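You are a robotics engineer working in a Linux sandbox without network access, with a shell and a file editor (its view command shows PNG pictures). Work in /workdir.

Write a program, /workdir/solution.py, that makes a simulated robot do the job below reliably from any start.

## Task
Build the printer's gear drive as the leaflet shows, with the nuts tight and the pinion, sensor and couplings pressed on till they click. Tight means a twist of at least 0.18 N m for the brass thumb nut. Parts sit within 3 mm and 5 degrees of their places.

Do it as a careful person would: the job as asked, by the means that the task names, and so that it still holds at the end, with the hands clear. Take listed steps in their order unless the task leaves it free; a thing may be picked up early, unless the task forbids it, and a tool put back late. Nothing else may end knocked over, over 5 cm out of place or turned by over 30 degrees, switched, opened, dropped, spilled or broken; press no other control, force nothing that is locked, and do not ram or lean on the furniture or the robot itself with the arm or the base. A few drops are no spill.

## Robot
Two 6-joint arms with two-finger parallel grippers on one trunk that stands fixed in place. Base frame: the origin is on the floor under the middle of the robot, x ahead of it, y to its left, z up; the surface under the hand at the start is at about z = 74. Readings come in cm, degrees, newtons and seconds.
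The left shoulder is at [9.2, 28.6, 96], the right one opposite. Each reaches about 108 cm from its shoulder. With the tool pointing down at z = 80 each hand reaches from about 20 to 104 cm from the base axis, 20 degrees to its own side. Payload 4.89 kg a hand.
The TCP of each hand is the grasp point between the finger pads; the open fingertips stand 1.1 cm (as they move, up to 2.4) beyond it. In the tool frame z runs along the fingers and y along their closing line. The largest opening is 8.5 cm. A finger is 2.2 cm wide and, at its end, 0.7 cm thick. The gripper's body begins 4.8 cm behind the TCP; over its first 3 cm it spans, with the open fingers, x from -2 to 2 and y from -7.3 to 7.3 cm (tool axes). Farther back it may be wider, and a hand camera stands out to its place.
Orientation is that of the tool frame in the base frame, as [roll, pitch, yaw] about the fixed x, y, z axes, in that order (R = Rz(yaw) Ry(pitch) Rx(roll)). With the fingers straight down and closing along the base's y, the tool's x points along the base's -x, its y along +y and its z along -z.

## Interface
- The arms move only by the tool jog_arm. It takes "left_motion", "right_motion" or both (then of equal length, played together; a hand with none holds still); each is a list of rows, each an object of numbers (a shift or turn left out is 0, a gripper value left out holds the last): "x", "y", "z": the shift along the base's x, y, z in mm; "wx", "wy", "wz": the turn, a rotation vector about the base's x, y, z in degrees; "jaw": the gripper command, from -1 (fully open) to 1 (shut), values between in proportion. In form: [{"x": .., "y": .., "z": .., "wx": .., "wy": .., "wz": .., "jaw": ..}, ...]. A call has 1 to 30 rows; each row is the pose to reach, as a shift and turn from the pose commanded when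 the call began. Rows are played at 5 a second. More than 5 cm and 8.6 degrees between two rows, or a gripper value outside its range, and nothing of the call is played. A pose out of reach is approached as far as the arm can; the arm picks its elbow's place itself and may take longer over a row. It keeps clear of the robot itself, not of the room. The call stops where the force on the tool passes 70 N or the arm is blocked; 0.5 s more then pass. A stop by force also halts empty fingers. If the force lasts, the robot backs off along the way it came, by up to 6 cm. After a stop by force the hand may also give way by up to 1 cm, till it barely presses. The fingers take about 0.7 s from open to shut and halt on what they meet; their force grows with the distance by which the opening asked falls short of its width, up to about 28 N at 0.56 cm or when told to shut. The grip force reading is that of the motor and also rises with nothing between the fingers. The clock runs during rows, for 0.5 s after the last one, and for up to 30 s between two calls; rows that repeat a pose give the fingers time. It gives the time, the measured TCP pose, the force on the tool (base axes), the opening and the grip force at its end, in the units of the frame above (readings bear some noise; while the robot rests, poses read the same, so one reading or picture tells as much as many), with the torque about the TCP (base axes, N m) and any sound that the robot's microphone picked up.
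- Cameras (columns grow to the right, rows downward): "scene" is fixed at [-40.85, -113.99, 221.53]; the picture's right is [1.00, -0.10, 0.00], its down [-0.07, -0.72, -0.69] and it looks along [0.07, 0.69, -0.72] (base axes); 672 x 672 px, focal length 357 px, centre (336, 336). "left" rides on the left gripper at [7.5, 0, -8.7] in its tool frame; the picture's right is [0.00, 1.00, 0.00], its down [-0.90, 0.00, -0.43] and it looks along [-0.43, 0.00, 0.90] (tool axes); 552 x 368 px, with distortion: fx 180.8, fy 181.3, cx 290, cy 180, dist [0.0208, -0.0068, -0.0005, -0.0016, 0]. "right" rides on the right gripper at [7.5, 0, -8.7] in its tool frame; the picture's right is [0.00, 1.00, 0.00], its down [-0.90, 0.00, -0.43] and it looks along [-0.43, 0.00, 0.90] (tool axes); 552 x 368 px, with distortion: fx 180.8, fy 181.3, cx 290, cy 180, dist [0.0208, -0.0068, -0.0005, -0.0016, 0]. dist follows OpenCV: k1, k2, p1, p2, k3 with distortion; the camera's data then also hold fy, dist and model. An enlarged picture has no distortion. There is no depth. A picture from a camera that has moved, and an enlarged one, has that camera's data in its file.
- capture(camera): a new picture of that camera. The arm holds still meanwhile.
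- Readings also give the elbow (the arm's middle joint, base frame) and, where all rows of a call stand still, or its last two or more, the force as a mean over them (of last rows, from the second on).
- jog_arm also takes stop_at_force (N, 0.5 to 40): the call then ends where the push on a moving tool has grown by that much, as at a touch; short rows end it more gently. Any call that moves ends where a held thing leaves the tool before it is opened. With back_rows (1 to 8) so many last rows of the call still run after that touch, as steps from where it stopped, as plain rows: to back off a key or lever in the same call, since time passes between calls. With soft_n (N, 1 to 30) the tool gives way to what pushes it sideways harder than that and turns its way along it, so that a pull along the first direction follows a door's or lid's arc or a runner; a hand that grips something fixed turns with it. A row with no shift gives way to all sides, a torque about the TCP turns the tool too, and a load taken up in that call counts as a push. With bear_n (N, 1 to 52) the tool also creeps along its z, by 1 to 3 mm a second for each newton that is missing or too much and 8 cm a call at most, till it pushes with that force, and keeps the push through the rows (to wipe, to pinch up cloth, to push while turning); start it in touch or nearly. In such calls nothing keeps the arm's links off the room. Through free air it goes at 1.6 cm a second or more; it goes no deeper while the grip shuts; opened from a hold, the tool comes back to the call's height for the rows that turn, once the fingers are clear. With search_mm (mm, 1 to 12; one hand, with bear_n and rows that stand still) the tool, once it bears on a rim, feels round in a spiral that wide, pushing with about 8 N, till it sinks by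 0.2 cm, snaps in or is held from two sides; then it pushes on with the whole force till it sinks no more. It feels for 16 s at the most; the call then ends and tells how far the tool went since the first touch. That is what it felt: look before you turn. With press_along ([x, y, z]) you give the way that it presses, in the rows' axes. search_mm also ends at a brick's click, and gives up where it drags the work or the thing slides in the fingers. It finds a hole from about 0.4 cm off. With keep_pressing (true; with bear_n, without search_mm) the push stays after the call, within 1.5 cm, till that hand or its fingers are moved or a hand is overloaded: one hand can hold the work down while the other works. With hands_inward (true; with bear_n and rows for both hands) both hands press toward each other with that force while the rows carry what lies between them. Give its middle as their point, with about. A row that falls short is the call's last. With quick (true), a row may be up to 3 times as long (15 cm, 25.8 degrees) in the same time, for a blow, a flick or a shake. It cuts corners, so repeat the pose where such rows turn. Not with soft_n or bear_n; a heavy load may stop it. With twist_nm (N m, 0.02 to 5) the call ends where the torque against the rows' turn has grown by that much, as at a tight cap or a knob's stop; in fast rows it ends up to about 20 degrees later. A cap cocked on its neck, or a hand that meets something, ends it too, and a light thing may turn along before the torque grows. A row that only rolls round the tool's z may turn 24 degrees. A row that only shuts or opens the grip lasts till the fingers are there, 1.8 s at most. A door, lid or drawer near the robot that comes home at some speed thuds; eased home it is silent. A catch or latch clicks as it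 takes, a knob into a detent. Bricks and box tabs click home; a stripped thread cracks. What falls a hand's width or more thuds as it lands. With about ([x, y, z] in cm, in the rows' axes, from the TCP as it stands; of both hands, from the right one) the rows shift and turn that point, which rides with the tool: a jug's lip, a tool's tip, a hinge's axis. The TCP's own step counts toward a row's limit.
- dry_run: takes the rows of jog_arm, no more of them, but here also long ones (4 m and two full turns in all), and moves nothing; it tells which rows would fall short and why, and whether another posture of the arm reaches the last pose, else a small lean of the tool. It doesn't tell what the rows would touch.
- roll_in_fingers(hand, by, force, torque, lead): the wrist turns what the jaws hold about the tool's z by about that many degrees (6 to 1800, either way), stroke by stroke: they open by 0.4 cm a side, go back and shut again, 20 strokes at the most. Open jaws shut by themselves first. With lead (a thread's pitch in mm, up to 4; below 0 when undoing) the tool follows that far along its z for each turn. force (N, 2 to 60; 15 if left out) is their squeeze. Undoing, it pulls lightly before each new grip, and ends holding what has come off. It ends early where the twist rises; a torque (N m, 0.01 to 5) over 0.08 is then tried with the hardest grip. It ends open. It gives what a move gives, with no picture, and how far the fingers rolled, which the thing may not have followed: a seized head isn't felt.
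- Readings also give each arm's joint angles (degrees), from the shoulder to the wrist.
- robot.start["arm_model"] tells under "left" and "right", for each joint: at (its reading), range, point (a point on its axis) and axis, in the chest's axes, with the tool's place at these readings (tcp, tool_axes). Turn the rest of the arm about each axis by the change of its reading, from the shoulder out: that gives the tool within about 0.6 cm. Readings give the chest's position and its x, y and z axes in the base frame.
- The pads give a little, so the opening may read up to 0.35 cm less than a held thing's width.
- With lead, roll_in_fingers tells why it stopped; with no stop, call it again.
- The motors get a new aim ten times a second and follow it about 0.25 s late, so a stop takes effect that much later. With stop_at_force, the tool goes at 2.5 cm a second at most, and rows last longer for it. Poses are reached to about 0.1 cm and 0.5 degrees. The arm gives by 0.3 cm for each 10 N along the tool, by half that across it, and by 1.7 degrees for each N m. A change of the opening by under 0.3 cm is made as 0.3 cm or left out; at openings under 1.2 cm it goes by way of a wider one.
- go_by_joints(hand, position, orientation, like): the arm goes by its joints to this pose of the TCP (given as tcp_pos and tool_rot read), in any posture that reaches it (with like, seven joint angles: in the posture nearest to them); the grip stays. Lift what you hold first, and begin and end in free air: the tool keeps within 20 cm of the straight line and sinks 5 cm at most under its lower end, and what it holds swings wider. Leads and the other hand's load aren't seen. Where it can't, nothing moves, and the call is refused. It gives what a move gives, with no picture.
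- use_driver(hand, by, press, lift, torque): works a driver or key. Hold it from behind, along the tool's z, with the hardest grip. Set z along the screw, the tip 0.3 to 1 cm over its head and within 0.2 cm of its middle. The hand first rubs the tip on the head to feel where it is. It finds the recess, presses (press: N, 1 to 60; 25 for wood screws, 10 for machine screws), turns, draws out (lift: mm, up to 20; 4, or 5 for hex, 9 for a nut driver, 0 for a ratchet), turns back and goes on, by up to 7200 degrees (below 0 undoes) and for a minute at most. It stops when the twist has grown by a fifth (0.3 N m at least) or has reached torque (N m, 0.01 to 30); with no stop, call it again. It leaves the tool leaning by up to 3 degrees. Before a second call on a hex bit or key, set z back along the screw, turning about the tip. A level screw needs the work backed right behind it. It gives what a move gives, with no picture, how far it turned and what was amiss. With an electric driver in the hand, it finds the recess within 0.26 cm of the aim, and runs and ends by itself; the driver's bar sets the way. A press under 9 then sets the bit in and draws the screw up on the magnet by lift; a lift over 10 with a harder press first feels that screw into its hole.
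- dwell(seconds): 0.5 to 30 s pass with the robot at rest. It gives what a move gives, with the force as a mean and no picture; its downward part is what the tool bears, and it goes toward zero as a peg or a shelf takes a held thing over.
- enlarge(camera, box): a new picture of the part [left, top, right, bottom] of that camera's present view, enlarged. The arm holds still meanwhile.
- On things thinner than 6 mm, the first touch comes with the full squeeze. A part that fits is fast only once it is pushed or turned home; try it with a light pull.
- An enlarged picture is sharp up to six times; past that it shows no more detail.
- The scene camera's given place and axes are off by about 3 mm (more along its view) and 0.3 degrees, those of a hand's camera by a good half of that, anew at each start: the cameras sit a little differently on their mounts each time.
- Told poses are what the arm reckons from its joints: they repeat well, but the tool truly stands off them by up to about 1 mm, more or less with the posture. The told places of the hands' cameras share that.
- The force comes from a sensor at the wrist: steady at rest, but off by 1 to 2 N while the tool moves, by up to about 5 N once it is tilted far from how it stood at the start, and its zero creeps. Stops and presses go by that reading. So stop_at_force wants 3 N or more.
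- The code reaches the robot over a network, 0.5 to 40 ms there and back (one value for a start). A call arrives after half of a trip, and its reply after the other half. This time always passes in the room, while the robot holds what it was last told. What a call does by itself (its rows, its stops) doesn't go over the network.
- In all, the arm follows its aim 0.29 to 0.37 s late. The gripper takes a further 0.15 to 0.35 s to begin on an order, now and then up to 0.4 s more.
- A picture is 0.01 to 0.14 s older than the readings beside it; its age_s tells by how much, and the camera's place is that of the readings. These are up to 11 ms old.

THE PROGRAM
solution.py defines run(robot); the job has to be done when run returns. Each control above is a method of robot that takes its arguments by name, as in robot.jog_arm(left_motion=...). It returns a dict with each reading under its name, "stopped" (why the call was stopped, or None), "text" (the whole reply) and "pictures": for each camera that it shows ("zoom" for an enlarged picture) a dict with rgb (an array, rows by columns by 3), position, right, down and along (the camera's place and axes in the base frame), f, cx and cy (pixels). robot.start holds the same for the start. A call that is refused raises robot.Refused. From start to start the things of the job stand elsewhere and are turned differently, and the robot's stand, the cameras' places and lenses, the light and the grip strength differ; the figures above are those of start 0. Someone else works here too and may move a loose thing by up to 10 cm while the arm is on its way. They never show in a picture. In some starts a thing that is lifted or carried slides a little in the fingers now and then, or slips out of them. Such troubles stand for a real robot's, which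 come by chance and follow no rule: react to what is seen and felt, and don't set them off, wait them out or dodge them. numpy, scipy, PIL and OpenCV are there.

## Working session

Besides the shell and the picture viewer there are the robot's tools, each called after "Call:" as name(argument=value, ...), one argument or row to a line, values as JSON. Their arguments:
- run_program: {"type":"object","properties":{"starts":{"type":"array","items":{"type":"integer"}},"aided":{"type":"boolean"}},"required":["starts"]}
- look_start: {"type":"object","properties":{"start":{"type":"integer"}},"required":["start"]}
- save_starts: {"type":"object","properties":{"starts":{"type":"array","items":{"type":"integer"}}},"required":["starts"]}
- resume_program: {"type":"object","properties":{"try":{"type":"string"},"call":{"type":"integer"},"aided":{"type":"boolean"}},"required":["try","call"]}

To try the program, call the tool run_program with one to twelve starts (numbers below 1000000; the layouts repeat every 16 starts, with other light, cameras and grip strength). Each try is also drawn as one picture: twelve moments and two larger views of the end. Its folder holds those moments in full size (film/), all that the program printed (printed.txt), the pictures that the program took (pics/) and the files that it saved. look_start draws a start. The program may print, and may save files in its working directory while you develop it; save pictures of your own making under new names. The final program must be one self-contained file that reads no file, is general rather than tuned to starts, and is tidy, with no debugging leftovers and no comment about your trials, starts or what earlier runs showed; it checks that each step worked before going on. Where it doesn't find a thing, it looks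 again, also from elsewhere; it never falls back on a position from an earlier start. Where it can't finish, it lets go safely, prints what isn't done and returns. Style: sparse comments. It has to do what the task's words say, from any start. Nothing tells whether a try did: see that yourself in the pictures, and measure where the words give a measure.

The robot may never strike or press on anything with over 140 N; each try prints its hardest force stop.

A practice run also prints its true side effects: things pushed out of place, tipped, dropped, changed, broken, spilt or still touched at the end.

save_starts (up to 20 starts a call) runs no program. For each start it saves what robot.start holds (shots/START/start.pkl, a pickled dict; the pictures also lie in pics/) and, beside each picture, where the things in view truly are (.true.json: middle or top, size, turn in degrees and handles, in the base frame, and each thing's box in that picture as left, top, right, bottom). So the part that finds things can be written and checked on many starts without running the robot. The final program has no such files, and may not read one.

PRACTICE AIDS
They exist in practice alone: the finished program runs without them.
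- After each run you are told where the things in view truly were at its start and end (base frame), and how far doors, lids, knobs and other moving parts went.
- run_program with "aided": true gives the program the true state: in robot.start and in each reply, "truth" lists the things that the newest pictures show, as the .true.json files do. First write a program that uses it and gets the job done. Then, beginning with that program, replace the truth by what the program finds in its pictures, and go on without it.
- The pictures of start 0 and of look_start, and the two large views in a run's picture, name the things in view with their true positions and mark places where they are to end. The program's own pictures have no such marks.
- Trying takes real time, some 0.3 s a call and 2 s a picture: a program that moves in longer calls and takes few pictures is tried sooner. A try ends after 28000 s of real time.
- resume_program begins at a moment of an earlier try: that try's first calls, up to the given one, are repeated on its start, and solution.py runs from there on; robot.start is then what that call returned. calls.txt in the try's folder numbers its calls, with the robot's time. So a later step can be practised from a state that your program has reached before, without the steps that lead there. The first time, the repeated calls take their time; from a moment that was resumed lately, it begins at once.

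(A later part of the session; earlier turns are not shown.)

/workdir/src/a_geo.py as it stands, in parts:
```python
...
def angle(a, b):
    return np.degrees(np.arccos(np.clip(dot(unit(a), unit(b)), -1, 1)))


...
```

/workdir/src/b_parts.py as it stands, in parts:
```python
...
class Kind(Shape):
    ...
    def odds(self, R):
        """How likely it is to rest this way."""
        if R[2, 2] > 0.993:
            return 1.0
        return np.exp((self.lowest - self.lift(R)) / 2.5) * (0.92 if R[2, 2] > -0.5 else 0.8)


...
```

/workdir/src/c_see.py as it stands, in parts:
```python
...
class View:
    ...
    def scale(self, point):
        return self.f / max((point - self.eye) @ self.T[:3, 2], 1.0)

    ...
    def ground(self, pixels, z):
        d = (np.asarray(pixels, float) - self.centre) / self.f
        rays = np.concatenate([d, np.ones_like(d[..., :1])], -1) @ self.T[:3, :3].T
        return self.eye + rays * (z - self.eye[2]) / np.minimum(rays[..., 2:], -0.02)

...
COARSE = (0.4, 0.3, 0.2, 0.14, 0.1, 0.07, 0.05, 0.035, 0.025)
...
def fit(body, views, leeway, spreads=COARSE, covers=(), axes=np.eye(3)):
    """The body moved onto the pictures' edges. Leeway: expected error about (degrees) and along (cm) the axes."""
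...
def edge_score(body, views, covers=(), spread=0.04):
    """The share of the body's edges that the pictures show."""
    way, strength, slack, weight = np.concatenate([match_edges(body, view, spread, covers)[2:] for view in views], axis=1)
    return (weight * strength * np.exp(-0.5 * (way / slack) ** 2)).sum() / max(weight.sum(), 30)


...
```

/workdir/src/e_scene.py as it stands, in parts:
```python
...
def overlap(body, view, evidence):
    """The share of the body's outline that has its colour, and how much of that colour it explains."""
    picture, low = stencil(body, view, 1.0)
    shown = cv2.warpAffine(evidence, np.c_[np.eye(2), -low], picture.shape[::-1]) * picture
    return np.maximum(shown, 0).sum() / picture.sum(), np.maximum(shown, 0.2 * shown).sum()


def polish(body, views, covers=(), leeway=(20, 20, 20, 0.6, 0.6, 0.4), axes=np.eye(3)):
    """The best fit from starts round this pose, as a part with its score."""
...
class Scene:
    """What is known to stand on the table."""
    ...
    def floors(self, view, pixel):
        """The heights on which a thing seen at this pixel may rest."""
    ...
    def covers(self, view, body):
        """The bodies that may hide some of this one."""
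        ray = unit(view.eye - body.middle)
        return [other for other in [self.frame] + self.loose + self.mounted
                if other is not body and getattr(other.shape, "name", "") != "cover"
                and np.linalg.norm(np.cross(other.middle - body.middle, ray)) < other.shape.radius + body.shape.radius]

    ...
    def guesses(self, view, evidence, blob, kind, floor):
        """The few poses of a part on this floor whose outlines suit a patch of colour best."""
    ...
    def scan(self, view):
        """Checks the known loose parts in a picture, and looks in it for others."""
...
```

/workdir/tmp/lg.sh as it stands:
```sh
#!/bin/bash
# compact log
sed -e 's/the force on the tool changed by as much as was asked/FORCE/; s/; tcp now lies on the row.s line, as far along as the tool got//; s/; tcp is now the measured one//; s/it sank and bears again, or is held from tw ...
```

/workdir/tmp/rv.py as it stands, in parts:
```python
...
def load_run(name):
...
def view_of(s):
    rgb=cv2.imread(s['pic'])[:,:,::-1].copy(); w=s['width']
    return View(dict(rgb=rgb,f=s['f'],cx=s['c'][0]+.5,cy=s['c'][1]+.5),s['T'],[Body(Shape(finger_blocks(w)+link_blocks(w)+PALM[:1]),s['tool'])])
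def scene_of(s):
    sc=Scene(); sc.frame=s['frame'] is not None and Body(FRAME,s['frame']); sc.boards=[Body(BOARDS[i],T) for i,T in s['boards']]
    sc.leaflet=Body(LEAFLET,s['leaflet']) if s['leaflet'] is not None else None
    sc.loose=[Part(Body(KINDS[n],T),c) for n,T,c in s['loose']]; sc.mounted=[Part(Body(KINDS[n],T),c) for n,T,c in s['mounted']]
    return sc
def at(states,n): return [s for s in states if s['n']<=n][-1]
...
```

View /workdir/tmp/m0.png

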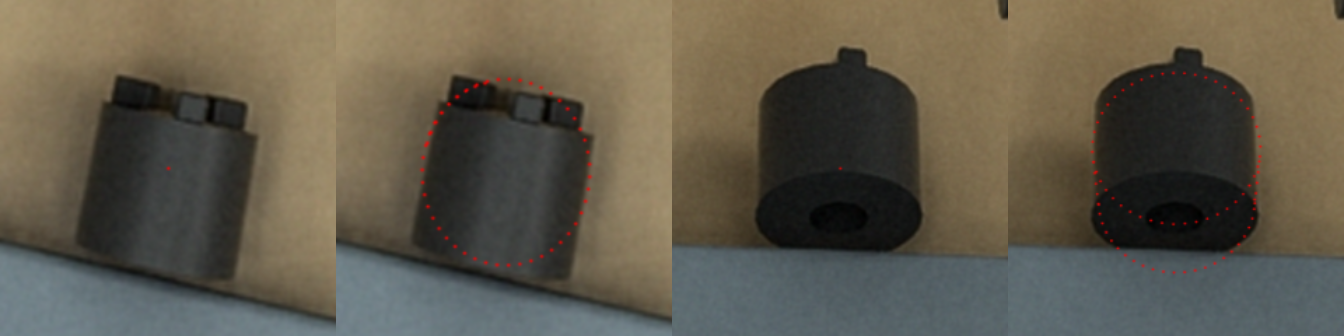

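```bash
cd /workdir/tmp; cat > t25.py <<'E'
from rv import *
r,n=sys.argv[1].split(':'); st=load_run(r); s=at(st,int(n)); v=view_of(s); sc=scene_of(s)
p=min(sc.loose,key=lambda p:np.linalg.norm(p.middle-s['point'])); sc.loose.remove(p)
old=Scene.identify
def ident(self,view,evidence,blob,kinds):
    px=np.argwhere(blob).mean(0)[::-1]; g=view.ground(px,75)
    out=old(self,view,evidence,blob,kinds)
    if np.linalg.norm((g-p.middle)[:2])<2.5:
        print('blob',g,blob.sum()/view.scale(g)**2,'shade',np.median(view.light[blob]),'floors',self.floors(view,px),'->',out and (out.kind.name,out.middle,round(angle(out.axis,Z)),round(out.score,2)))
        for floor in self.floors(view,px):
          for body in self.guesses(view,evidence,blob,p.kind,floor):
            cov=self.covers(view,body); b=fit(body,[view],(12,12,12,.5,.5,.3),COARSE[1:-2],cov); 
            print('   ',body.middle,np.round(body.axis,2),'->',b.middle,np.round(b.axis,2),round(edge_score(b,[view],cov,.05),2),np.round(overlap(b,view,evidence),2),round(p.kind.odds(b.T[:3,:3]),2), 'polished',round(polish(b,[view],cov).score,2))
    return out
Scene.identify=ident; sc.scan(v)
E
python3 t25.py 015_start21:485;  python3 t25.py 015_start21:487
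```

```text
blob [ 71.704 -45.127  75.   ] 2.96110374391988 shade -0.9717941 floors [74.0] -> ('coupling', array([ 71.705, -45.212,  74.846]), 0, np.float64(0.47))
    [ 71.72  -45.204  74.85 ] [0. 0. 1.] -> [ 71.705 -45.212  74.846] [-0. -0.  1.] 0.47 [   0.91 2113.  ] 1.0 polished 0.54
    [ 71.72  -45.205  75.05 ] [-0.13  0.22  0.97] -> [ 71.714 -45.208  75.044] [-0.1   0.23  0.97] 0.47 [   0.84 2231.4 ] 0.85 polished 0.56
    [ 71.72  -45.205  75.05 ] [-0.26  0.    0.97] -> [ 71.807 -45.217  75.056] [-0.24 -0.    0.97] 0.47 [   0.82 2153.  ] 0.85 polished 0.5
    [ 71.791 -45.108  74.892] [0.99 0.13 0.  ] -> [ 71.774 -45.151  74.907] [0.99 0.12 0.02] 0.44 [   0.87 2256.8 ] 0.87 polished 0.67
    [ 71.633 -45.222  74.892] [-0.99 -0.13  0.  ] -> [ 71.648 -45.222  74.896] [-0.99 -0.11  0.02] 0.41 [   0.87 2248.2 ] 0.87 polished 0.74
blob [ 71.687 -45.153  75.   ] 2.7266897244757673 shade -1.2496779 floors [74.0] -> ('coupling', array([ 71.697, -45.359,  74.827]), 2, np.float64(0.54))
    [ 71.675 -45.383  74.85 ] [0. 0. 1.] -> [ 71.697 -45.359  74.827] [ 0.04 -0.02  1.  ] 0.54 [   0.75 3339.6 ] 1.0 polished 0.61
    [ 71.701 -45.01   75.184] [0.13 0.48 0.87] -> [ 71.741 -45.034  75.197] [0.11 0.45 0.88] 0.46 [   0.78 3136.  ] 0.81 polished 0.58
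    [ 71.768 -45.232  74.892] [ 0.99 -0.13  0.  ] -> [ 71.823 -45.156  74.884] [ 0.99 -0.11  0.01] 0.33 [   0.76 3018.6 ] 0.87 polished 0.6
    [ 71.589 -45.241  74.892] [-0.99  0.13  0.  ] -> [ 71.6   -45.144  74.873] [-0.99  0.16  0.01] 0.33 [   0.78 3127.8 ] 0.87 polished 0.6
    [ 71.776 -45.146  75.004] [ 0.95  0.2  -0.26] -> [ 71.84  -45.186  75.019] [ 0.95  0.19 -0.24] 0.34 [   0.75 2989.6 ] 0.83 polished 0.57
```

```bash
cd /workdir/tmp; ./lg.sh 015_start31 | grep -E "==|!!|INJECT|review|SKIP|found|verified|find_frame" | sed "s/'//g; s/tilt/t/g" | cut -c1-210 | head -150
```

```text
[18 22s] find_frame 0.75 [81.84, -1.23, 77.0]
[18 22s] find_frame 0.73 [82.04, -1.37, 77.0]
[41 72s] == sensor tab
[67 126s] INJECTED [4.98, 1.42, 12.97]
[67 126s] !! fit_part it slipped out of the fingers
[69 129s] review [sleeve [85.44, -16.47, 75.53] t 15 sc 0.94, sensor [81.17, 0.06, 78.1] t 1 sc 0.56]
[69 129s] found sensor [81.17, 0.06, 78.1] t 1 sc 0.56 missing 0
[87 170s] verified sensor 0.63 absent [(pinion, 0.3)]
[87 170s] == pinion pinion
[116 232s] INJECTED [-7.49, 0.24, 13.11]
[116 232s] !! fit_part it slipped out of the fingers
[119 240s] review [sleeve [85.44, -16.47, 75.53] t 15 sc 0.94, pinion [67.72, -0.6, 75.1] t 1 sc 0.80]
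[119 240s] found pinion [67.72, -0.6, 75.1] t 1 sc 0.80 missing 0
[140 286s] verified pinion 0.78 absent [(idler, 0.32)]
[140 286s] == idler idler
[153 314s] INJECTED [-2.56, 5.4, 13.41]
[153 314s] !! fit_part it slipped out of the fingers
[155 316s] review [sleeve [84.85, -16.2, 75.98] t 1 sc 0.69]
[155 316s] found idler [76.73, -24.25, 76.5] t 86 sc 0.64 missing 0
[157 324s] !! pick it isnt where it was seen
[159 329s] review [sleeve [84.85, -16.2, 75.98] t 1 sc 0.69]
[187 372s] !! find it wasnt found
[190 379s] review [sleeve [84.9, -15.95, 75.98] t 1 sc 0.65]
[218 421s] !! find it wasnt found
[220 426s] review [sleeve [85.09, -16.41, 75.4] t 0 sc 0.83]
[248 464s] !! find it wasnt found
[248 464s] !! mount the idler couldnt be fitted
[248 464s] SKIP the idler couldnt be fitted
[248 464s] == main main
[260 485s] INJECTED [-1.22, 1.91, 14.07]
[260 485s] !! fit_part it slipped out of the fingers
[262 488s] review [idler [81.75, 6.45, 78.35] t 2 sc 0.50, main [73.19, 5.59, 76.41] t 27 sc 0.71, sleeve [84.84, -15.98, 75.99] t 2 sc 0.65]
[262 488s] found main [73.19, 5.59, 76.41] t 27 sc 0.71 missing 0
[278 525s] verified main 0.72 absent [(main, 0.09)]
[278 525s] == drum drum
[291 554s] INJECTED [4.01, -4.8, 13.55]
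[291 554s] !! fit_part it slipped out of the fingers
[294 562s] review [idler [81.75, 6.44, 78.35] t 2 sc 0.51, sleeve [84.88, -15.99, 75.99] t 2 sc 0.72, drum [83.14, -1.36, 79.68] t 3 sc 0.52]
[294 562s] found drum [83.14, -1.36, 79.68] t 3 sc 0.52 missing 0
[311 605s] verified drum 0.72 absent [(drum, 0.05)]
[311 605s] == step step
[324 633s] INJECTED [-0.18, -8.1, 14.17]
[324 633s] !! fit_part it slipped out of the fingers
[327 642s] review [idler [81.74, 6.44, 78.34] t 2 sc 0.55, sleeve [84.87, -16.06, 76.01] t 3 sc 0.73, step [83.42, -2.97, 79.65] t 5 sc 0.65]
[327 642s] found step [83.42, -2.97, 79.65] t 5 sc 0.65 missing 0
[343 684s] verified step 0.82 absent [(step, 0.09)]
[343 684s] == bridge bridge
[356 710s] INJECTED [-3.31, -1.55, 13.99]
[356 710s] !! fit_part it slipped out of the fingers
[359 718s] review [idler [81.74, 6.44, 78.34] t 2 sc 0.55, sleeve [84.89, -16.04, 76.0] t 3 sc 0.75, bridge [77.75, 1.4, 80.99] t 28 sc 0.47]
[359 718s] found bridge [77.75, 1.4, 80.99] t 28 sc 0.47 missing 0
[361 724s] !! pick it isnt where it was seen
[363 728s] review [idler [81.74, 6.44, 78.34] t 2 sc 0.55, sleeve [84.86, -16.04, 76.0] t 3 sc 0.76, bridge [77.72, 1.39, 80.99] t 28 sc 0.47]
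[363 728s] found bridge [77.72, 1.39, 80.99] t 28 sc 0.47 missing 0
[365 733s] !! pick it isnt where it was seen
[367 737s] review [idler [81.74, 6.44, 78.34] t 2 sc 0.55, sleeve [84.86, -16.04, 76.0] t 3 sc 0.76, bridge [77.74, 1.4, 80.99] t 28 sc 0.47]
[367 737s] found bridge [77.74, 1.4, 80.99] t 28 sc 0.47 missing 0
[369 743s] !! pick it isnt where it was seen
[371 747s] review [idler [81.74, 6.44, 78.34] t 2 sc 0.55, sleeve [84.86, -16.04, 76.0] t 3 sc 0.76, idler [77.57, 2.01, 81.3] t 13 sc 0.46]
[403 807s] !! find it wasnt found
[403 807s] !! mount the bridge couldnt be fitted
[403 807s] SKIP the bridge couldnt be fitted
[403 807s] == reduction reduction
[416 834s] INJECTED [-0.6, 2.68, 14.29]
[416 834s] !! fit_part it slipped out of the fingers
[419 842s] review [bridge [77.76, 1.39, 81.0] t 27 sc 0.47, idler [81.67, 5.29, 81.63] t 30 sc 0.50, sleeve [84.9, -16.01, 76.0] t 4 sc 0.72]
[421 849s] found reduction [86.26, 12.11, 76.42] t 35 sc 0.51 missing 0
[424 867s] !! pick it isnt where it was seen
[427 878s] review [sleeve [84.87, -16.01, 75.99] t 4 sc 0.74, idler [77.4, 2.77, 78.81] t 14 sc 0.47, idler [82.54, 6.06, 80.09] t 14 sc 0.48, coupling [79.2, 3.45, 78.03] t 15 sc 0.53]
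[430 894s] found reduction [85.17, 10.47, 75.35] t 1 sc 0.54 missing 0
[432 906s] !! pick it isnt where it was seen
[435 917s] review [sleeve [84.88, -16.04, 76.0] t 5 sc 0.74, idler [77.4, 2.77, 78.81] t 14 sc 0.47, coupling [79.21, 3.42, 78.03] t 15 sc 0.54, reduction [86.22, 12.36, 76.44] t 34 sc 0.48, idler [83.99, 7.72,
[435 917s] found reduction [86.22, 12.36, 76.44] t 34 sc 0.48 missing 0
[438 943s] !! pick it isnt where it was seen
[441 953s] review [sleeve [84.9, -16.01, 76.0] t 5 sc 0.76, idler [77.42, 2.77, 78.81] t 15 sc 0.47, coupling [79.22, 3.4, 78.03] t 15 sc 0.54, idler [84.0, 7.72, 78.91] t 89 sc 0.48, coupling [81.21, 6.72, 78.
[441 953s] found reduction [83.91, 9.14, 81.4] t 123 sc 0.53 missing 0
[444 965s] !! pick it isnt where it was seen
[444 965s] !! mount the reduction couldnt be fitted
[444 965s] SKIP the reduction couldnt be fitted
[444 965s] == clutch clutch
[456 988s] INJECTED [-3.43, 6.48, 14.12]
[456 988s] !! fit_part it slipped out of the fingers
[459 996s] review [sleeve [84.9, -16.01, 76.0] t 5 sc 0.76, idler [77.42, 2.77, 78.81] t 15 sc 0.47, coupling [79.22, 3.4, 78.03] t 15 sc 0.54, clutch [76.79, 10.17, 78.35] t 0 sc 0.85, idler [83.6, 7.78, 78.9]
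[459 996s] found clutch [76.79, 10.17, 78.35] t 0 sc 0.85 missing 0
[475 1036s] verified clutch 0.83 absent [(bridge, 0.3)]
[475 1036s] == fuser fuser
[488 1061s] INJECTED [2.72, 8.75, 14.06]
[488 1061s] !! fit_part it slipped out of the fingers
[491 1069s] review [sleeve [84.87, -16.03, 76.0] t 5 sc 0.78, idler [77.42, 2.77, 78.81] t 15 sc 0.47, coupling [80.5, 5.37, 80.56] t 15 sc 0.47, fuser [79.22, 12.45, 75.65] t 75 sc 0.55, reduction [86.29, 12.2
[491 1069s] found fuser [79.22, 12.45, 75.65] t 75 sc 0.55 missing 0
[508 1118s] verified fuser 0.69 absent [(reduction, 0.3)]
[508 1118s] == relay relay
[520 1145s] INJECTED [0.59, 6.09, 13.97]
[520 1145s] !! fit_part it slipped out of the fingers
[522 1147s] review [sleeve [84.87, -16.03, 76.0] t 5 sc 0.78, idler [77.42, 2.77, 78.81] t 15 sc 0.47, relay [80.02, 11.09, 75.38] t 2 sc 0.68, reduction [84.23, 9.56, 80.88] t 136 sc 0.49, bridge [80.16, 8.45,
[522 1147s] found relay [80.02, 11.09, 75.38] t 2 sc 0.68 missing 0
[524 1179s] !! pick it cant be gripped as it lies
[526 1197s] review [sleeve [84.87, -16.03, 76.0] t 5 sc 0.78, idler [77.42, 2.8, 78.8] t 15 sc 0.48, reduction [84.23, 9.56, 80.88] t 136 sc 0.49, relay [79.75, 9.84, 78.36] t 2 sc 0.85]
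[526 1197s] found relay [79.75, 9.84, 78.36] t 2 sc 0.85 missing 0
[547 1260s] !! lower_on it didnt go on
[556 1272s] review [sleeve [84.87, -16.03, 76.0] t 5 sc 0.78, idler [77.42, 2.8, 78.8] t 15 sc 0.48, reduction [84.23, 9.56, 80.88] t 136 sc 0.49, relay [66.02, -0.0, 75.53] t 0 sc 0.60, bridge [81.89, 6.94, 76
[556 1272s] found relay [66.02, -0.0, 75.53] t 0 sc 0.60 missing 0
[565 1292s] !! travel it slipped out of the fingers
[567 1294s] review [sleeve [84.87, -16.03, 76.0] t 5 sc 0.78, idler [77.4, 2.83, 78.8] t 15 sc 0.49, reduction [84.23, 9.56, 80.88] t 136 sc 0.49, bridge [82.34, 8.27, 76.31] t 90 sc 0.72, idler [80.93, 6.09, 8
[569 1298s] found relay [70.29, 2.46, 75.77] t 38 sc 0.72 missing 0
[590 1364s] !! lower_on it didnt go on
[597 1376s] !! mount the relay couldnt be fitted
[597 1376s] SKIP the relay couldnt be fitted
[597 1376s] == sleeve left stud
[610 1403s] INJECTED [-0.21, 10.2, 14.0]
[610 1403s] !! fit_part it slipped out of the fingers
[613 1412s] review [sleeve [84.87, -16.03, 76.0] t 5 sc 0.78, idler [77.4, 2.83, 78.8] t 15 sc 0.49, bridge [82.34, 8.27, 76.31] t 90 sc 0.72, relay [66.0, -0.03, 75.36] t 0 sc 0.60, reduction [83.99, 9.82, 81.
[642 1460s] found sleeve [85.49, -16.42, 75.54] t 17 sc 0.94 missing 1
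[666 1519s] verified sleeve 0.51 absent [(clutch, 0.08)]
[666 1519s] == sleeve back stud
[708 1586s] INJECTED [3.57, -12.06, 13.69]
[708 1586s] !! fit_part it slipped out of the fingers
[710 1588s] review [relay [66.03, 0.09, 75.39] t 1 sc 0.87, reduction [86.21, 12.17, 76.42] t 33 sc 0.46]
[739 1637s] !! find it wasnt found
[742 1643s] review [relay [66.03, 0.09, 75.39] t 1 sc 0.87]
[771 1693s] !! find it wasnt found
[774 1700s] review [relay [66.03, 0.09, 75.39] t 1 sc 0.87]
[803 1748s] !! find it wasnt found
[806 1754s] review [relay [66.03, 0.09, 75.39] t 1 sc 0.87, reduction [86.23, 12.16, 76.44] t 34 sc 0.46]
[835 1803s] !! find it wasnt found
[835 1803s] !! mount the sleeve couldnt be fitted
[835 1803s] SKIP the sleeve couldnt be fitted
[835 1803s] == sleeve front stud
[865 1850s] !! find it wasnt found
[868 1856s] review [relay [66.03, 0.09, 75.39] t 1 sc 0.87]
[897 1902s] !! find it wasnt found
[900 1909s] review [relay [66.03, 0.09, 75.39] t 1 sc 0.87, reduction [86.28, 12.18, 76.44] t 34 sc 0.48]
[929 1959s] !! find it wasnt found
[932 1966s] review [relay [66.03, 0.09, 75.39] t 1 sc 0.87]
[961 2014s] !! find it wasnt found
[964 2021s] review [relay [66.03, 0.09, 75.39] t 1 sc 0.87]
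[993 2069s] !! find it wasnt found
[993 2069s] !! mount the sleeve couldnt be fitted
[993 2069s] SKIP the sleeve couldnt be fitted
[993 2069s] == cover studs
[1006 2094s] INJECTED [-0.95, -2.87, 14.16]
[1006 2094s] !! fit_part it slipped out of the fingers
[1008 2096s] review [relay [66.03, 0.09, 75.39] t 1 sc 0.87, cover [81.33, -8.61, 80.66] t 1 sc 0.34, sleeve [78.44, 3.48, 80.92] t 3 sc 0.76]
[1008 2096s] found cover [81.33, -8.61, 80.66] t 1 sc 0.34 missing 0
[1012 2112s] !! pick it isnt where it was seen
[1014 2119s] review [relay [66.03, 0.09, 75.39] t 1 sc 0.87, sleeve [78.46, 3.44, 80.93] t 4 sc 0.78, cover [82.59, -10.57, 75.96] t 1 sc 0.51, reduction [86.24, 12.22, 76.45] t 34 sc 0.46]
[1014 2119s] found cover [82.59, -10.57, 75.96] t 1 sc 0.51 missing 0
[1016 2138s] !! pick it isnt where it was seen
[1018 2146s] review [relay [66.03, 0.09, 75.39] t 1 sc 0.87, sleeve [78.46, 3.42, 80.95] t 5 sc 0.79, reduction [86.23, 12.22, 76.45] t 35 sc 0.47, sleeve [76.88, -15.02, 77.7] t 87 sc 0.51, cover [81.35, -8.66
[1018 2146s] found cover [81.35, -8.66, 80.66] t 1 sc 0.34 missing 0
```

```bash
cd /workdir/tmp; python3 rv.py 015_start31 155 262 359 361 419 613 -r
```

```text
(no output)
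```

View /workdir/tmp/m0.png

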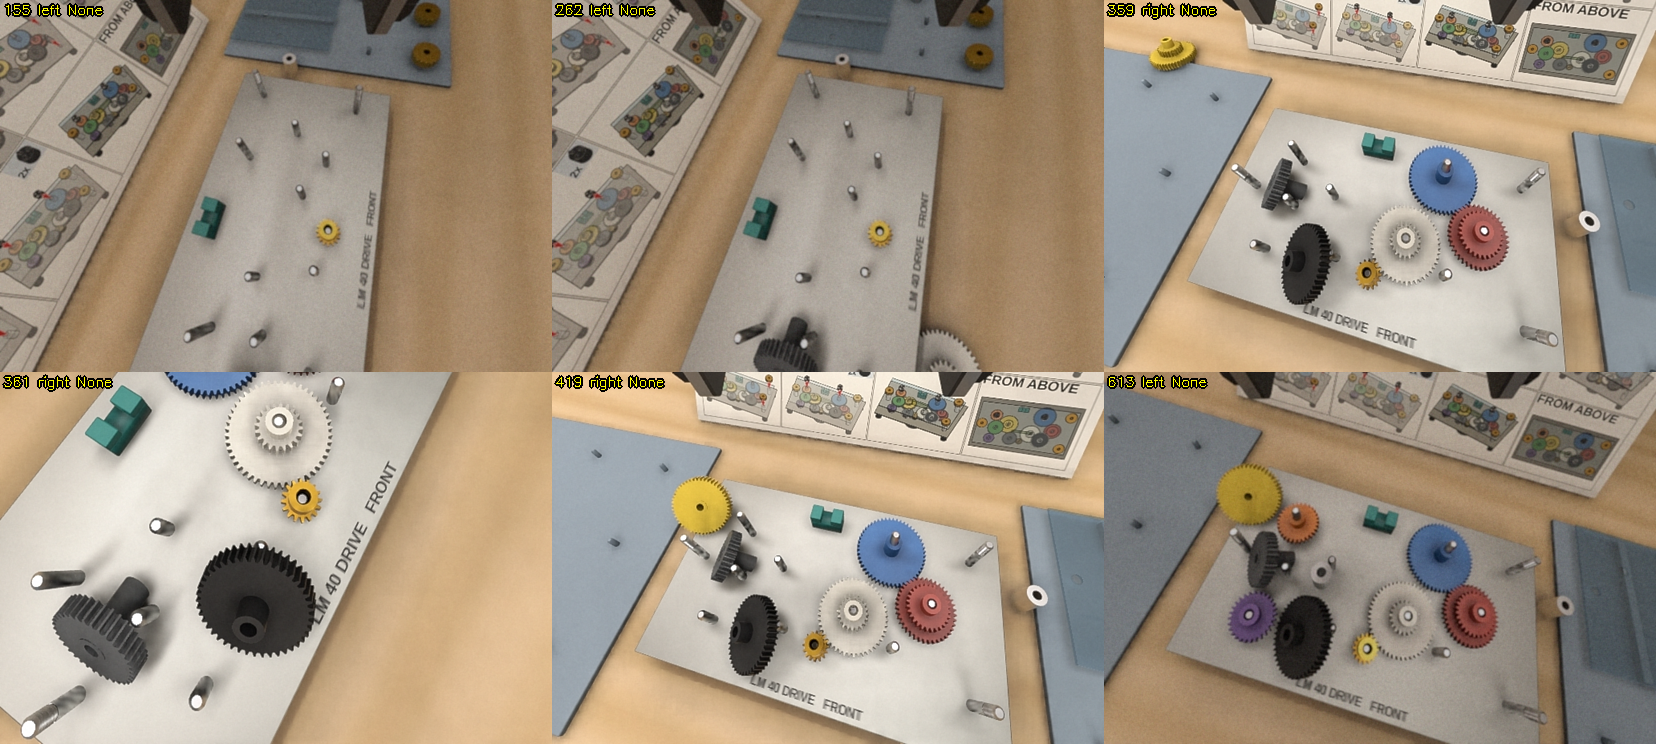

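```bash
cd /workdir/tmp; ./lg.sh 015_start48 | grep -E "==|!!|SKIP|found|verified|find_frame|examine" | grep -v "fit_part it slipped" | sed "s/'//g; s/tilt/t/g; s/absent.*//; s/ [0-9]*s\]/]/" | cut -c1-110 | head -170
```

```text
[18] find_frame 0.64 [81.99, 8.75, 77.0]
[18] find_frame 0.77 [81.77, 8.67, 77.0]
[41] == sensor tab
[43] examine 1 sensor [77.44, -35.01, 74.65] t 108 sc 0.74
[45] examine 2 sensor [77.46, -35.01, 74.93] t 107 sc 0.72
[58] examine 1 sensor [58.01, -0.03, 75.11] t 2 sc 0.74
[60] examine 2 sensor [58.04, -0.05, 75.1] t 0 sc 0.66
[71] found sensor [84.67, 8.03, 77.57] t 91 sc 0.66 missing 0
[74] examine 1 sensor [84.63, 8.08, 77.57] t 90 sc 0.66
[76] examine 2 sensor [84.63, 8.06, 77.72] t 90 sc 0.72
[86] found sensor [65.22, -0.76, 74.67] t 90 sc 0.60 missing 0
[89] examine 1 sensor [65.2, -0.72, 74.57] t 93 sc 0.76
[91] examine 2 sensor [65.19, -0.74, 74.6] t 90 sc 0.71
[101] found sensor [66.01, 0.05, 75.13] t 0 sc 0.60 missing 0
[104] examine 1 sensor [66.04, 0.02, 75.12] t 2 sc 0.73
[106] examine 2 sensor [66.02, 0.05, 75.1] t 0 sc 0.73
[120] verified sensor 0.65 
[120] == pinion pinion
[123] examine 1 pinion [82.42, -35.23, 74.82] t 98 sc 0.70
[125] examine 2 pinion [82.45, -35.2, 74.75] t 97 sc 0.75
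[137] examine 1 pinion [65.16, 0.77, 74.73] t 96 sc 0.71
[139] examine 2 pinion [65.18, 0.78, 74.66] t 96 sc 0.71
[151] examine 1 pinion [66.04, -0.05, 75.1] t 180 sc 0.87
[153] examine 2 pinion [66.04, -0.03, 75.1] t 0 sc 0.75
[156] examine 2 pinion [66.07, -0.05, 75.1] t 0 sc 0.73
[166] found pinion [70.83, 3.3, 75.08] t 0 sc 0.82 missing 0
[168] examine 1 pinion [70.79, 3.38, 75.1] t 180 sc 0.87
[170] examine 2 pinion [70.79, 3.33, 75.1] t 0 sc 0.73
[173] examine 2 pinion [70.81, 3.39, 75.1] t 0 sc 0.76
[187] verified pinion 0.7 
[187] == idler idler
[190] examine 1 idler [69.81, 53.05, 75.94] t 13 sc 0.78
[192] examine 2 idler [69.8, 53.06, 75.81] t 13 sc 0.69
[206] found idler [72.06, 15.86, 75.39] t 121 sc 0.85 missing 0
[208] examine 1 idler [72.01, 15.9, 75.31] t 121 sc 0.89
[210] examine 2 idler [72.03, 15.92, 75.24] t 121 sc 0.88
[220] found idler [62.0, -0.93, 76.17] t 45 sc 0.60 missing 0
[222] examine 1 idler [61.72, 0.56, 75.35] t 0 sc 0.79
[224] examine 2 idler [61.74, 0.57, 75.35] t 0 sc 0.75
[236] verified idler 0.87 
[236] == main main
[238] examine 1 main [80.07, 35.35, 75.95] t 0 sc 0.81
[240] examine 2 main [80.06, 35.36, 75.95] t 0 sc 0.68
[250] found main [79.78, 11.82, 76.49] t 87 sc 0.50 missing 0
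[252] examine 1 main [79.8, 11.79, 76.5] t 90 sc 0.52
[252] !! pick it cant be gripped as it lies
[254] found main [79.8, 11.79, 76.5] t 90 sc 0.52 missing 0
[256] examine 1 main [79.78, 11.79, 76.49] t 90 sc 0.53
[256] !! pick it cant be gripped as it lies
[258] found main [79.79, 11.8, 76.49] t 90 sc 0.54 missing 0
[260] examine 1 main [79.79, 11.8, 76.49] t 90 sc 0.53
[260] !! pick it cant be gripped as it lies
[262] found main [79.79, 11.8, 76.49] t 90 sc 0.53 missing 0
[264] examine 1 main [79.79, 11.79, 76.49] t 90 sc 0.52
[264] !! pick it cant be gripped as it lies
[264] !! mount the main couldnt be fitted
[264] SKIP the main couldnt be fitted
[264] == drum drum
[266] examine 1 drum [73.0, 29.52, 75.86] t 2 sc 0.87
[268] examine 2 drum [73.05, 29.51, 75.95] t 0 sc 0.74
[278] found drum [84.02, 11.56, 79.46] t 103 sc 0.65 missing 0
[281] examine 1 drum [82.63, 12.15, 79.12] t 118 sc 0.57
[284] examine 2 drum [82.63, 12.14, 79.13] t 118 sc 0.57
[294] found drum [61.96, 0.95, 76.85] t 45 sc 0.60 missing 0
[297] examine 1 drum [61.91, 1.14, 76.88] t 46 sc 0.51
[299] examine 2 drum [61.94, 1.12, 76.69] t 45 sc 0.48
[304] !! pick the grip missed
[306] found drum [61.94, 1.12, 76.69] t 45 sc 0.48 missing 0
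[308] examine 1 drum [61.91, 1.11, 76.77] t 45 sc 0.49
[310] examine 2 drum [61.95, 1.11, 76.67] t 45 sc 0.47
[315] !! pick the grip missed
[317] found drum [61.95, 1.11, 76.67] t 45 sc 0.47 missing 0
[319] examine 1 drum [61.92, 1.12, 76.77] t 45 sc 0.49
[321] examine 2 drum [61.92, 1.11, 76.72] t 45 sc 0.44
[326] !! pick the grip missed
[328] found drum [61.92, 1.11, 76.72] t 45 sc 0.44 missing 0
[330] examine 1 drum [61.89, 1.13, 76.8] t 46 sc 0.51
[332] examine 2 drum [61.93, 1.12, 76.69] t 45 sc 0.46
[337] !! pick the grip missed
[337] !! mount the drum couldnt be fitted
[337] SKIP the drum couldnt be fitted
[337] == step step
[339] examine 1 step [82.35, 25.8, 75.95] t 0 sc 0.86
[341] examine 2 step [82.37, 25.8, 75.95] t 0 sc 0.76
[351] found step [84.59, 9.3, 78.56] t 122 sc 0.80 missing 0
[353] examine 1 step [84.56, 9.29, 78.57] t 122 sc 0.77
[353] !! pick it cant be gripped as it lies
[355] found step [84.58, 9.32, 78.57] t 122 sc 0.82 missing 0
[357] examine 1 step [84.58, 9.27, 78.58] t 122 sc 0.77
[357] !! pick it cant be gripped as it lies
[359] found step [84.59, 9.33, 78.58] t 122 sc 0.83 missing 0
[361] examine 1 step [84.56, 9.29, 78.59] t 122 sc 0.79
[361] !! pick it cant be gripped as it lies
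[363] found step [84.59, 9.31, 78.59] t 122 sc 0.81 missing 0
[365] examine 1 step [84.6, 9.26, 78.58] t 122 sc 0.78
[365] !! pick it cant be gripped as it lies
[365] !! mount the step couldnt be fitted
[365] SKIP the step couldnt be fitted
[365] == bridge bridge
[367] examine 1 bridge [71.43, 45.0, 75.95] t 0 sc 0.85
[369] examine 2 bridge [71.45, 45.02, 75.95] t 0 sc 0.78
[385] found bridge [74.26, 16.31, 75.45] t 10 sc 0.79 missing 0
[387] examine 1 bridge [74.0, 16.35, 75.35] t 0 sc 0.88
[389] examine 2 bridge [74.03, 16.36, 75.35] t 0 sc 0.82
[395] !! lower_on the frame isnt where it was seen
[406] find_frame 0.6 [84.69, 2.81, 77.0]
[406] found bridge [65.99, 10.02, 75.52] t 0 sc 0.60 missing 0
[408] examine 1 bridge [65.49, 10.03, 75.35] t 0 sc 0.86
[411] examine 2 bridge [65.49, 10.03, 75.35] t 0 sc 0.81
[428] !! lower_on it didnt go on
[438] found bridge [66.08, 9.94, 75.37] t 0 sc 0.84 missing 0
[440] examine 1 bridge [66.07, 9.97, 75.35] t 0 sc 0.86
[443] examine 2 bridge [66.09, 9.99, 75.35] t 0 sc 0.78
[460] !! lower_on it didnt go on
[470] found bridge [66.06, 9.93, 75.39] t 1 sc 0.86 missing 0
[472] examine 1 bridge [66.09, 9.98, 75.35] t 0 sc 0.84
[475] examine 2 bridge [66.1, 10.0, 75.35] t 0 sc 0.78
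[492] !! lower_on it didnt go on
[499] !! mount the bridge couldnt be fitted
[499] SKIP the bridge couldnt be fitted
[499] == reduction reduction
[502] examine 1 reduction [90.12, 42.09, 75.95] t 0 sc 0.83
[504] examine 2 reduction [90.11, 42.09, 75.95] t 0 sc 0.77
[514] found reduction [83.22, 9.1, 79.71] t 136 sc 0.59 missing 0
[516] examine 1 reduction [83.4, 8.66, 79.34] t 128 sc 0.86
[518] examine 2 reduction [83.46, 8.66, 78.64] t 131 sc 0.82
[528] found reduction [61.75, -10.93, 76.65] t 45 sc 0.60 missing 0
[530] examine 1 reduction [62.6, -10.66, 75.22] t 3 sc 0.83
[532] examine 2 reduction [62.57, -10.59, 75.35] t 0 sc 0.76
[549] !! lower_on it didnt go on
[558] found reduction [61.97, -9.97, 75.38] t 0 sc 0.60 missing 0
[560] examine 1 reduction [61.9, -10.04, 75.35] t 0 sc 0.79
[562] examine 2 reduction [61.91, -10.01, 75.35] t 0 sc 0.67
[579] !! lower_on it didnt go on
[588] found reduction [61.94, -9.95, 75.37] t 0 sc 0.60 missing 0
[590] examine 1 reduction [61.87, -9.94, 75.35] t 0 sc 0.78
[592] examine 2 reduction [61.87, -9.94, 75.35] t 0 sc 0.70
[612] verified reduction 0.77 
[612] == clutch clutch
[614] examine 1 clutch [73.01, 38.3, 75.95] t 0 sc 0.81
[616] examine 2 clutch [73.03, 38.31, 75.95] t 0 sc 0.70
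[630] found clutch [72.6, 23.14, 75.57] t 104 sc 0.48 missing 0
[632] examine 1 clutch [72.63, 23.3, 75.59] t 90 sc 0.41
[633] !! travel the arm was stopped on its way
[635] found clutch [72.63, 23.3, 75.59] t 90 sc 0.41 missing 0
[637] examine 1 clutch [72.57, 22.96, 75.46] t 90 sc 0.69
[639] examine 2 clutch [72.5, 22.96, 75.28] t 90 sc 0.74
[649] found clutch [57.97, 14.97, 75.38] t 0 sc 0.60 missing 0
[651] examine 1 clutch [57.94, 14.94, 75.35] t 0 sc 0.89
[653] examine 2 clutch [57.97, 14.95, 75.35] t 0 sc 0.75
[665] verified clutch 0.79 
[665] == fuser fuser
[667] examine 1 fuser [84.74, 45.01, 75.95] t 0 sc 0.91
[669] examine 2 fuser [84.74, 45.03, 75.95] t 0 sc 0.83
[679] found fuser [84.45, 22.21, 75.61] t 58 sc 0.54 missing 0
[681] examine 1 fuser [84.55, 22.32, 75.55] t 49 sc 0.75
[683] examine 2 fuser [84.58, 22.31, 75.49] t 50 sc 0.68
[695] verified fuser 0.65 
[695] == relay relay
[697] examine 1 relay [91.3, 51.43, 75.95] t 0 sc 0.85
[699] examine 2 relay [91.31, 51.44, 75.95] t 0 sc 0.83
[709] found relay [85.47, 22.68, 75.36] t 2 sc 0.86 missing 0
[711] examine 1 relay [85.48, 22.65, 75.35] t 0 sc 0.86
[713] examine 2 relay [85.49, 22.65, 75.35] t 0 sc 0.75
[725] verified relay 0.76 
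[725] == sleeve left stud
[732] examine 1 sleeve [76.79, -28.37, 76.0] t 0 sc 0.96
[734] examine 2 sleeve [76.81, -28.38, 76.0] t 0 sc 0.85
[745] found sleeve [77.94, 5.11, 78.41] t 2 sc 0.93 missing 0
[747] examine 1 sleeve [77.95, 5.12, 78.45] t 0 sc 0.95
```

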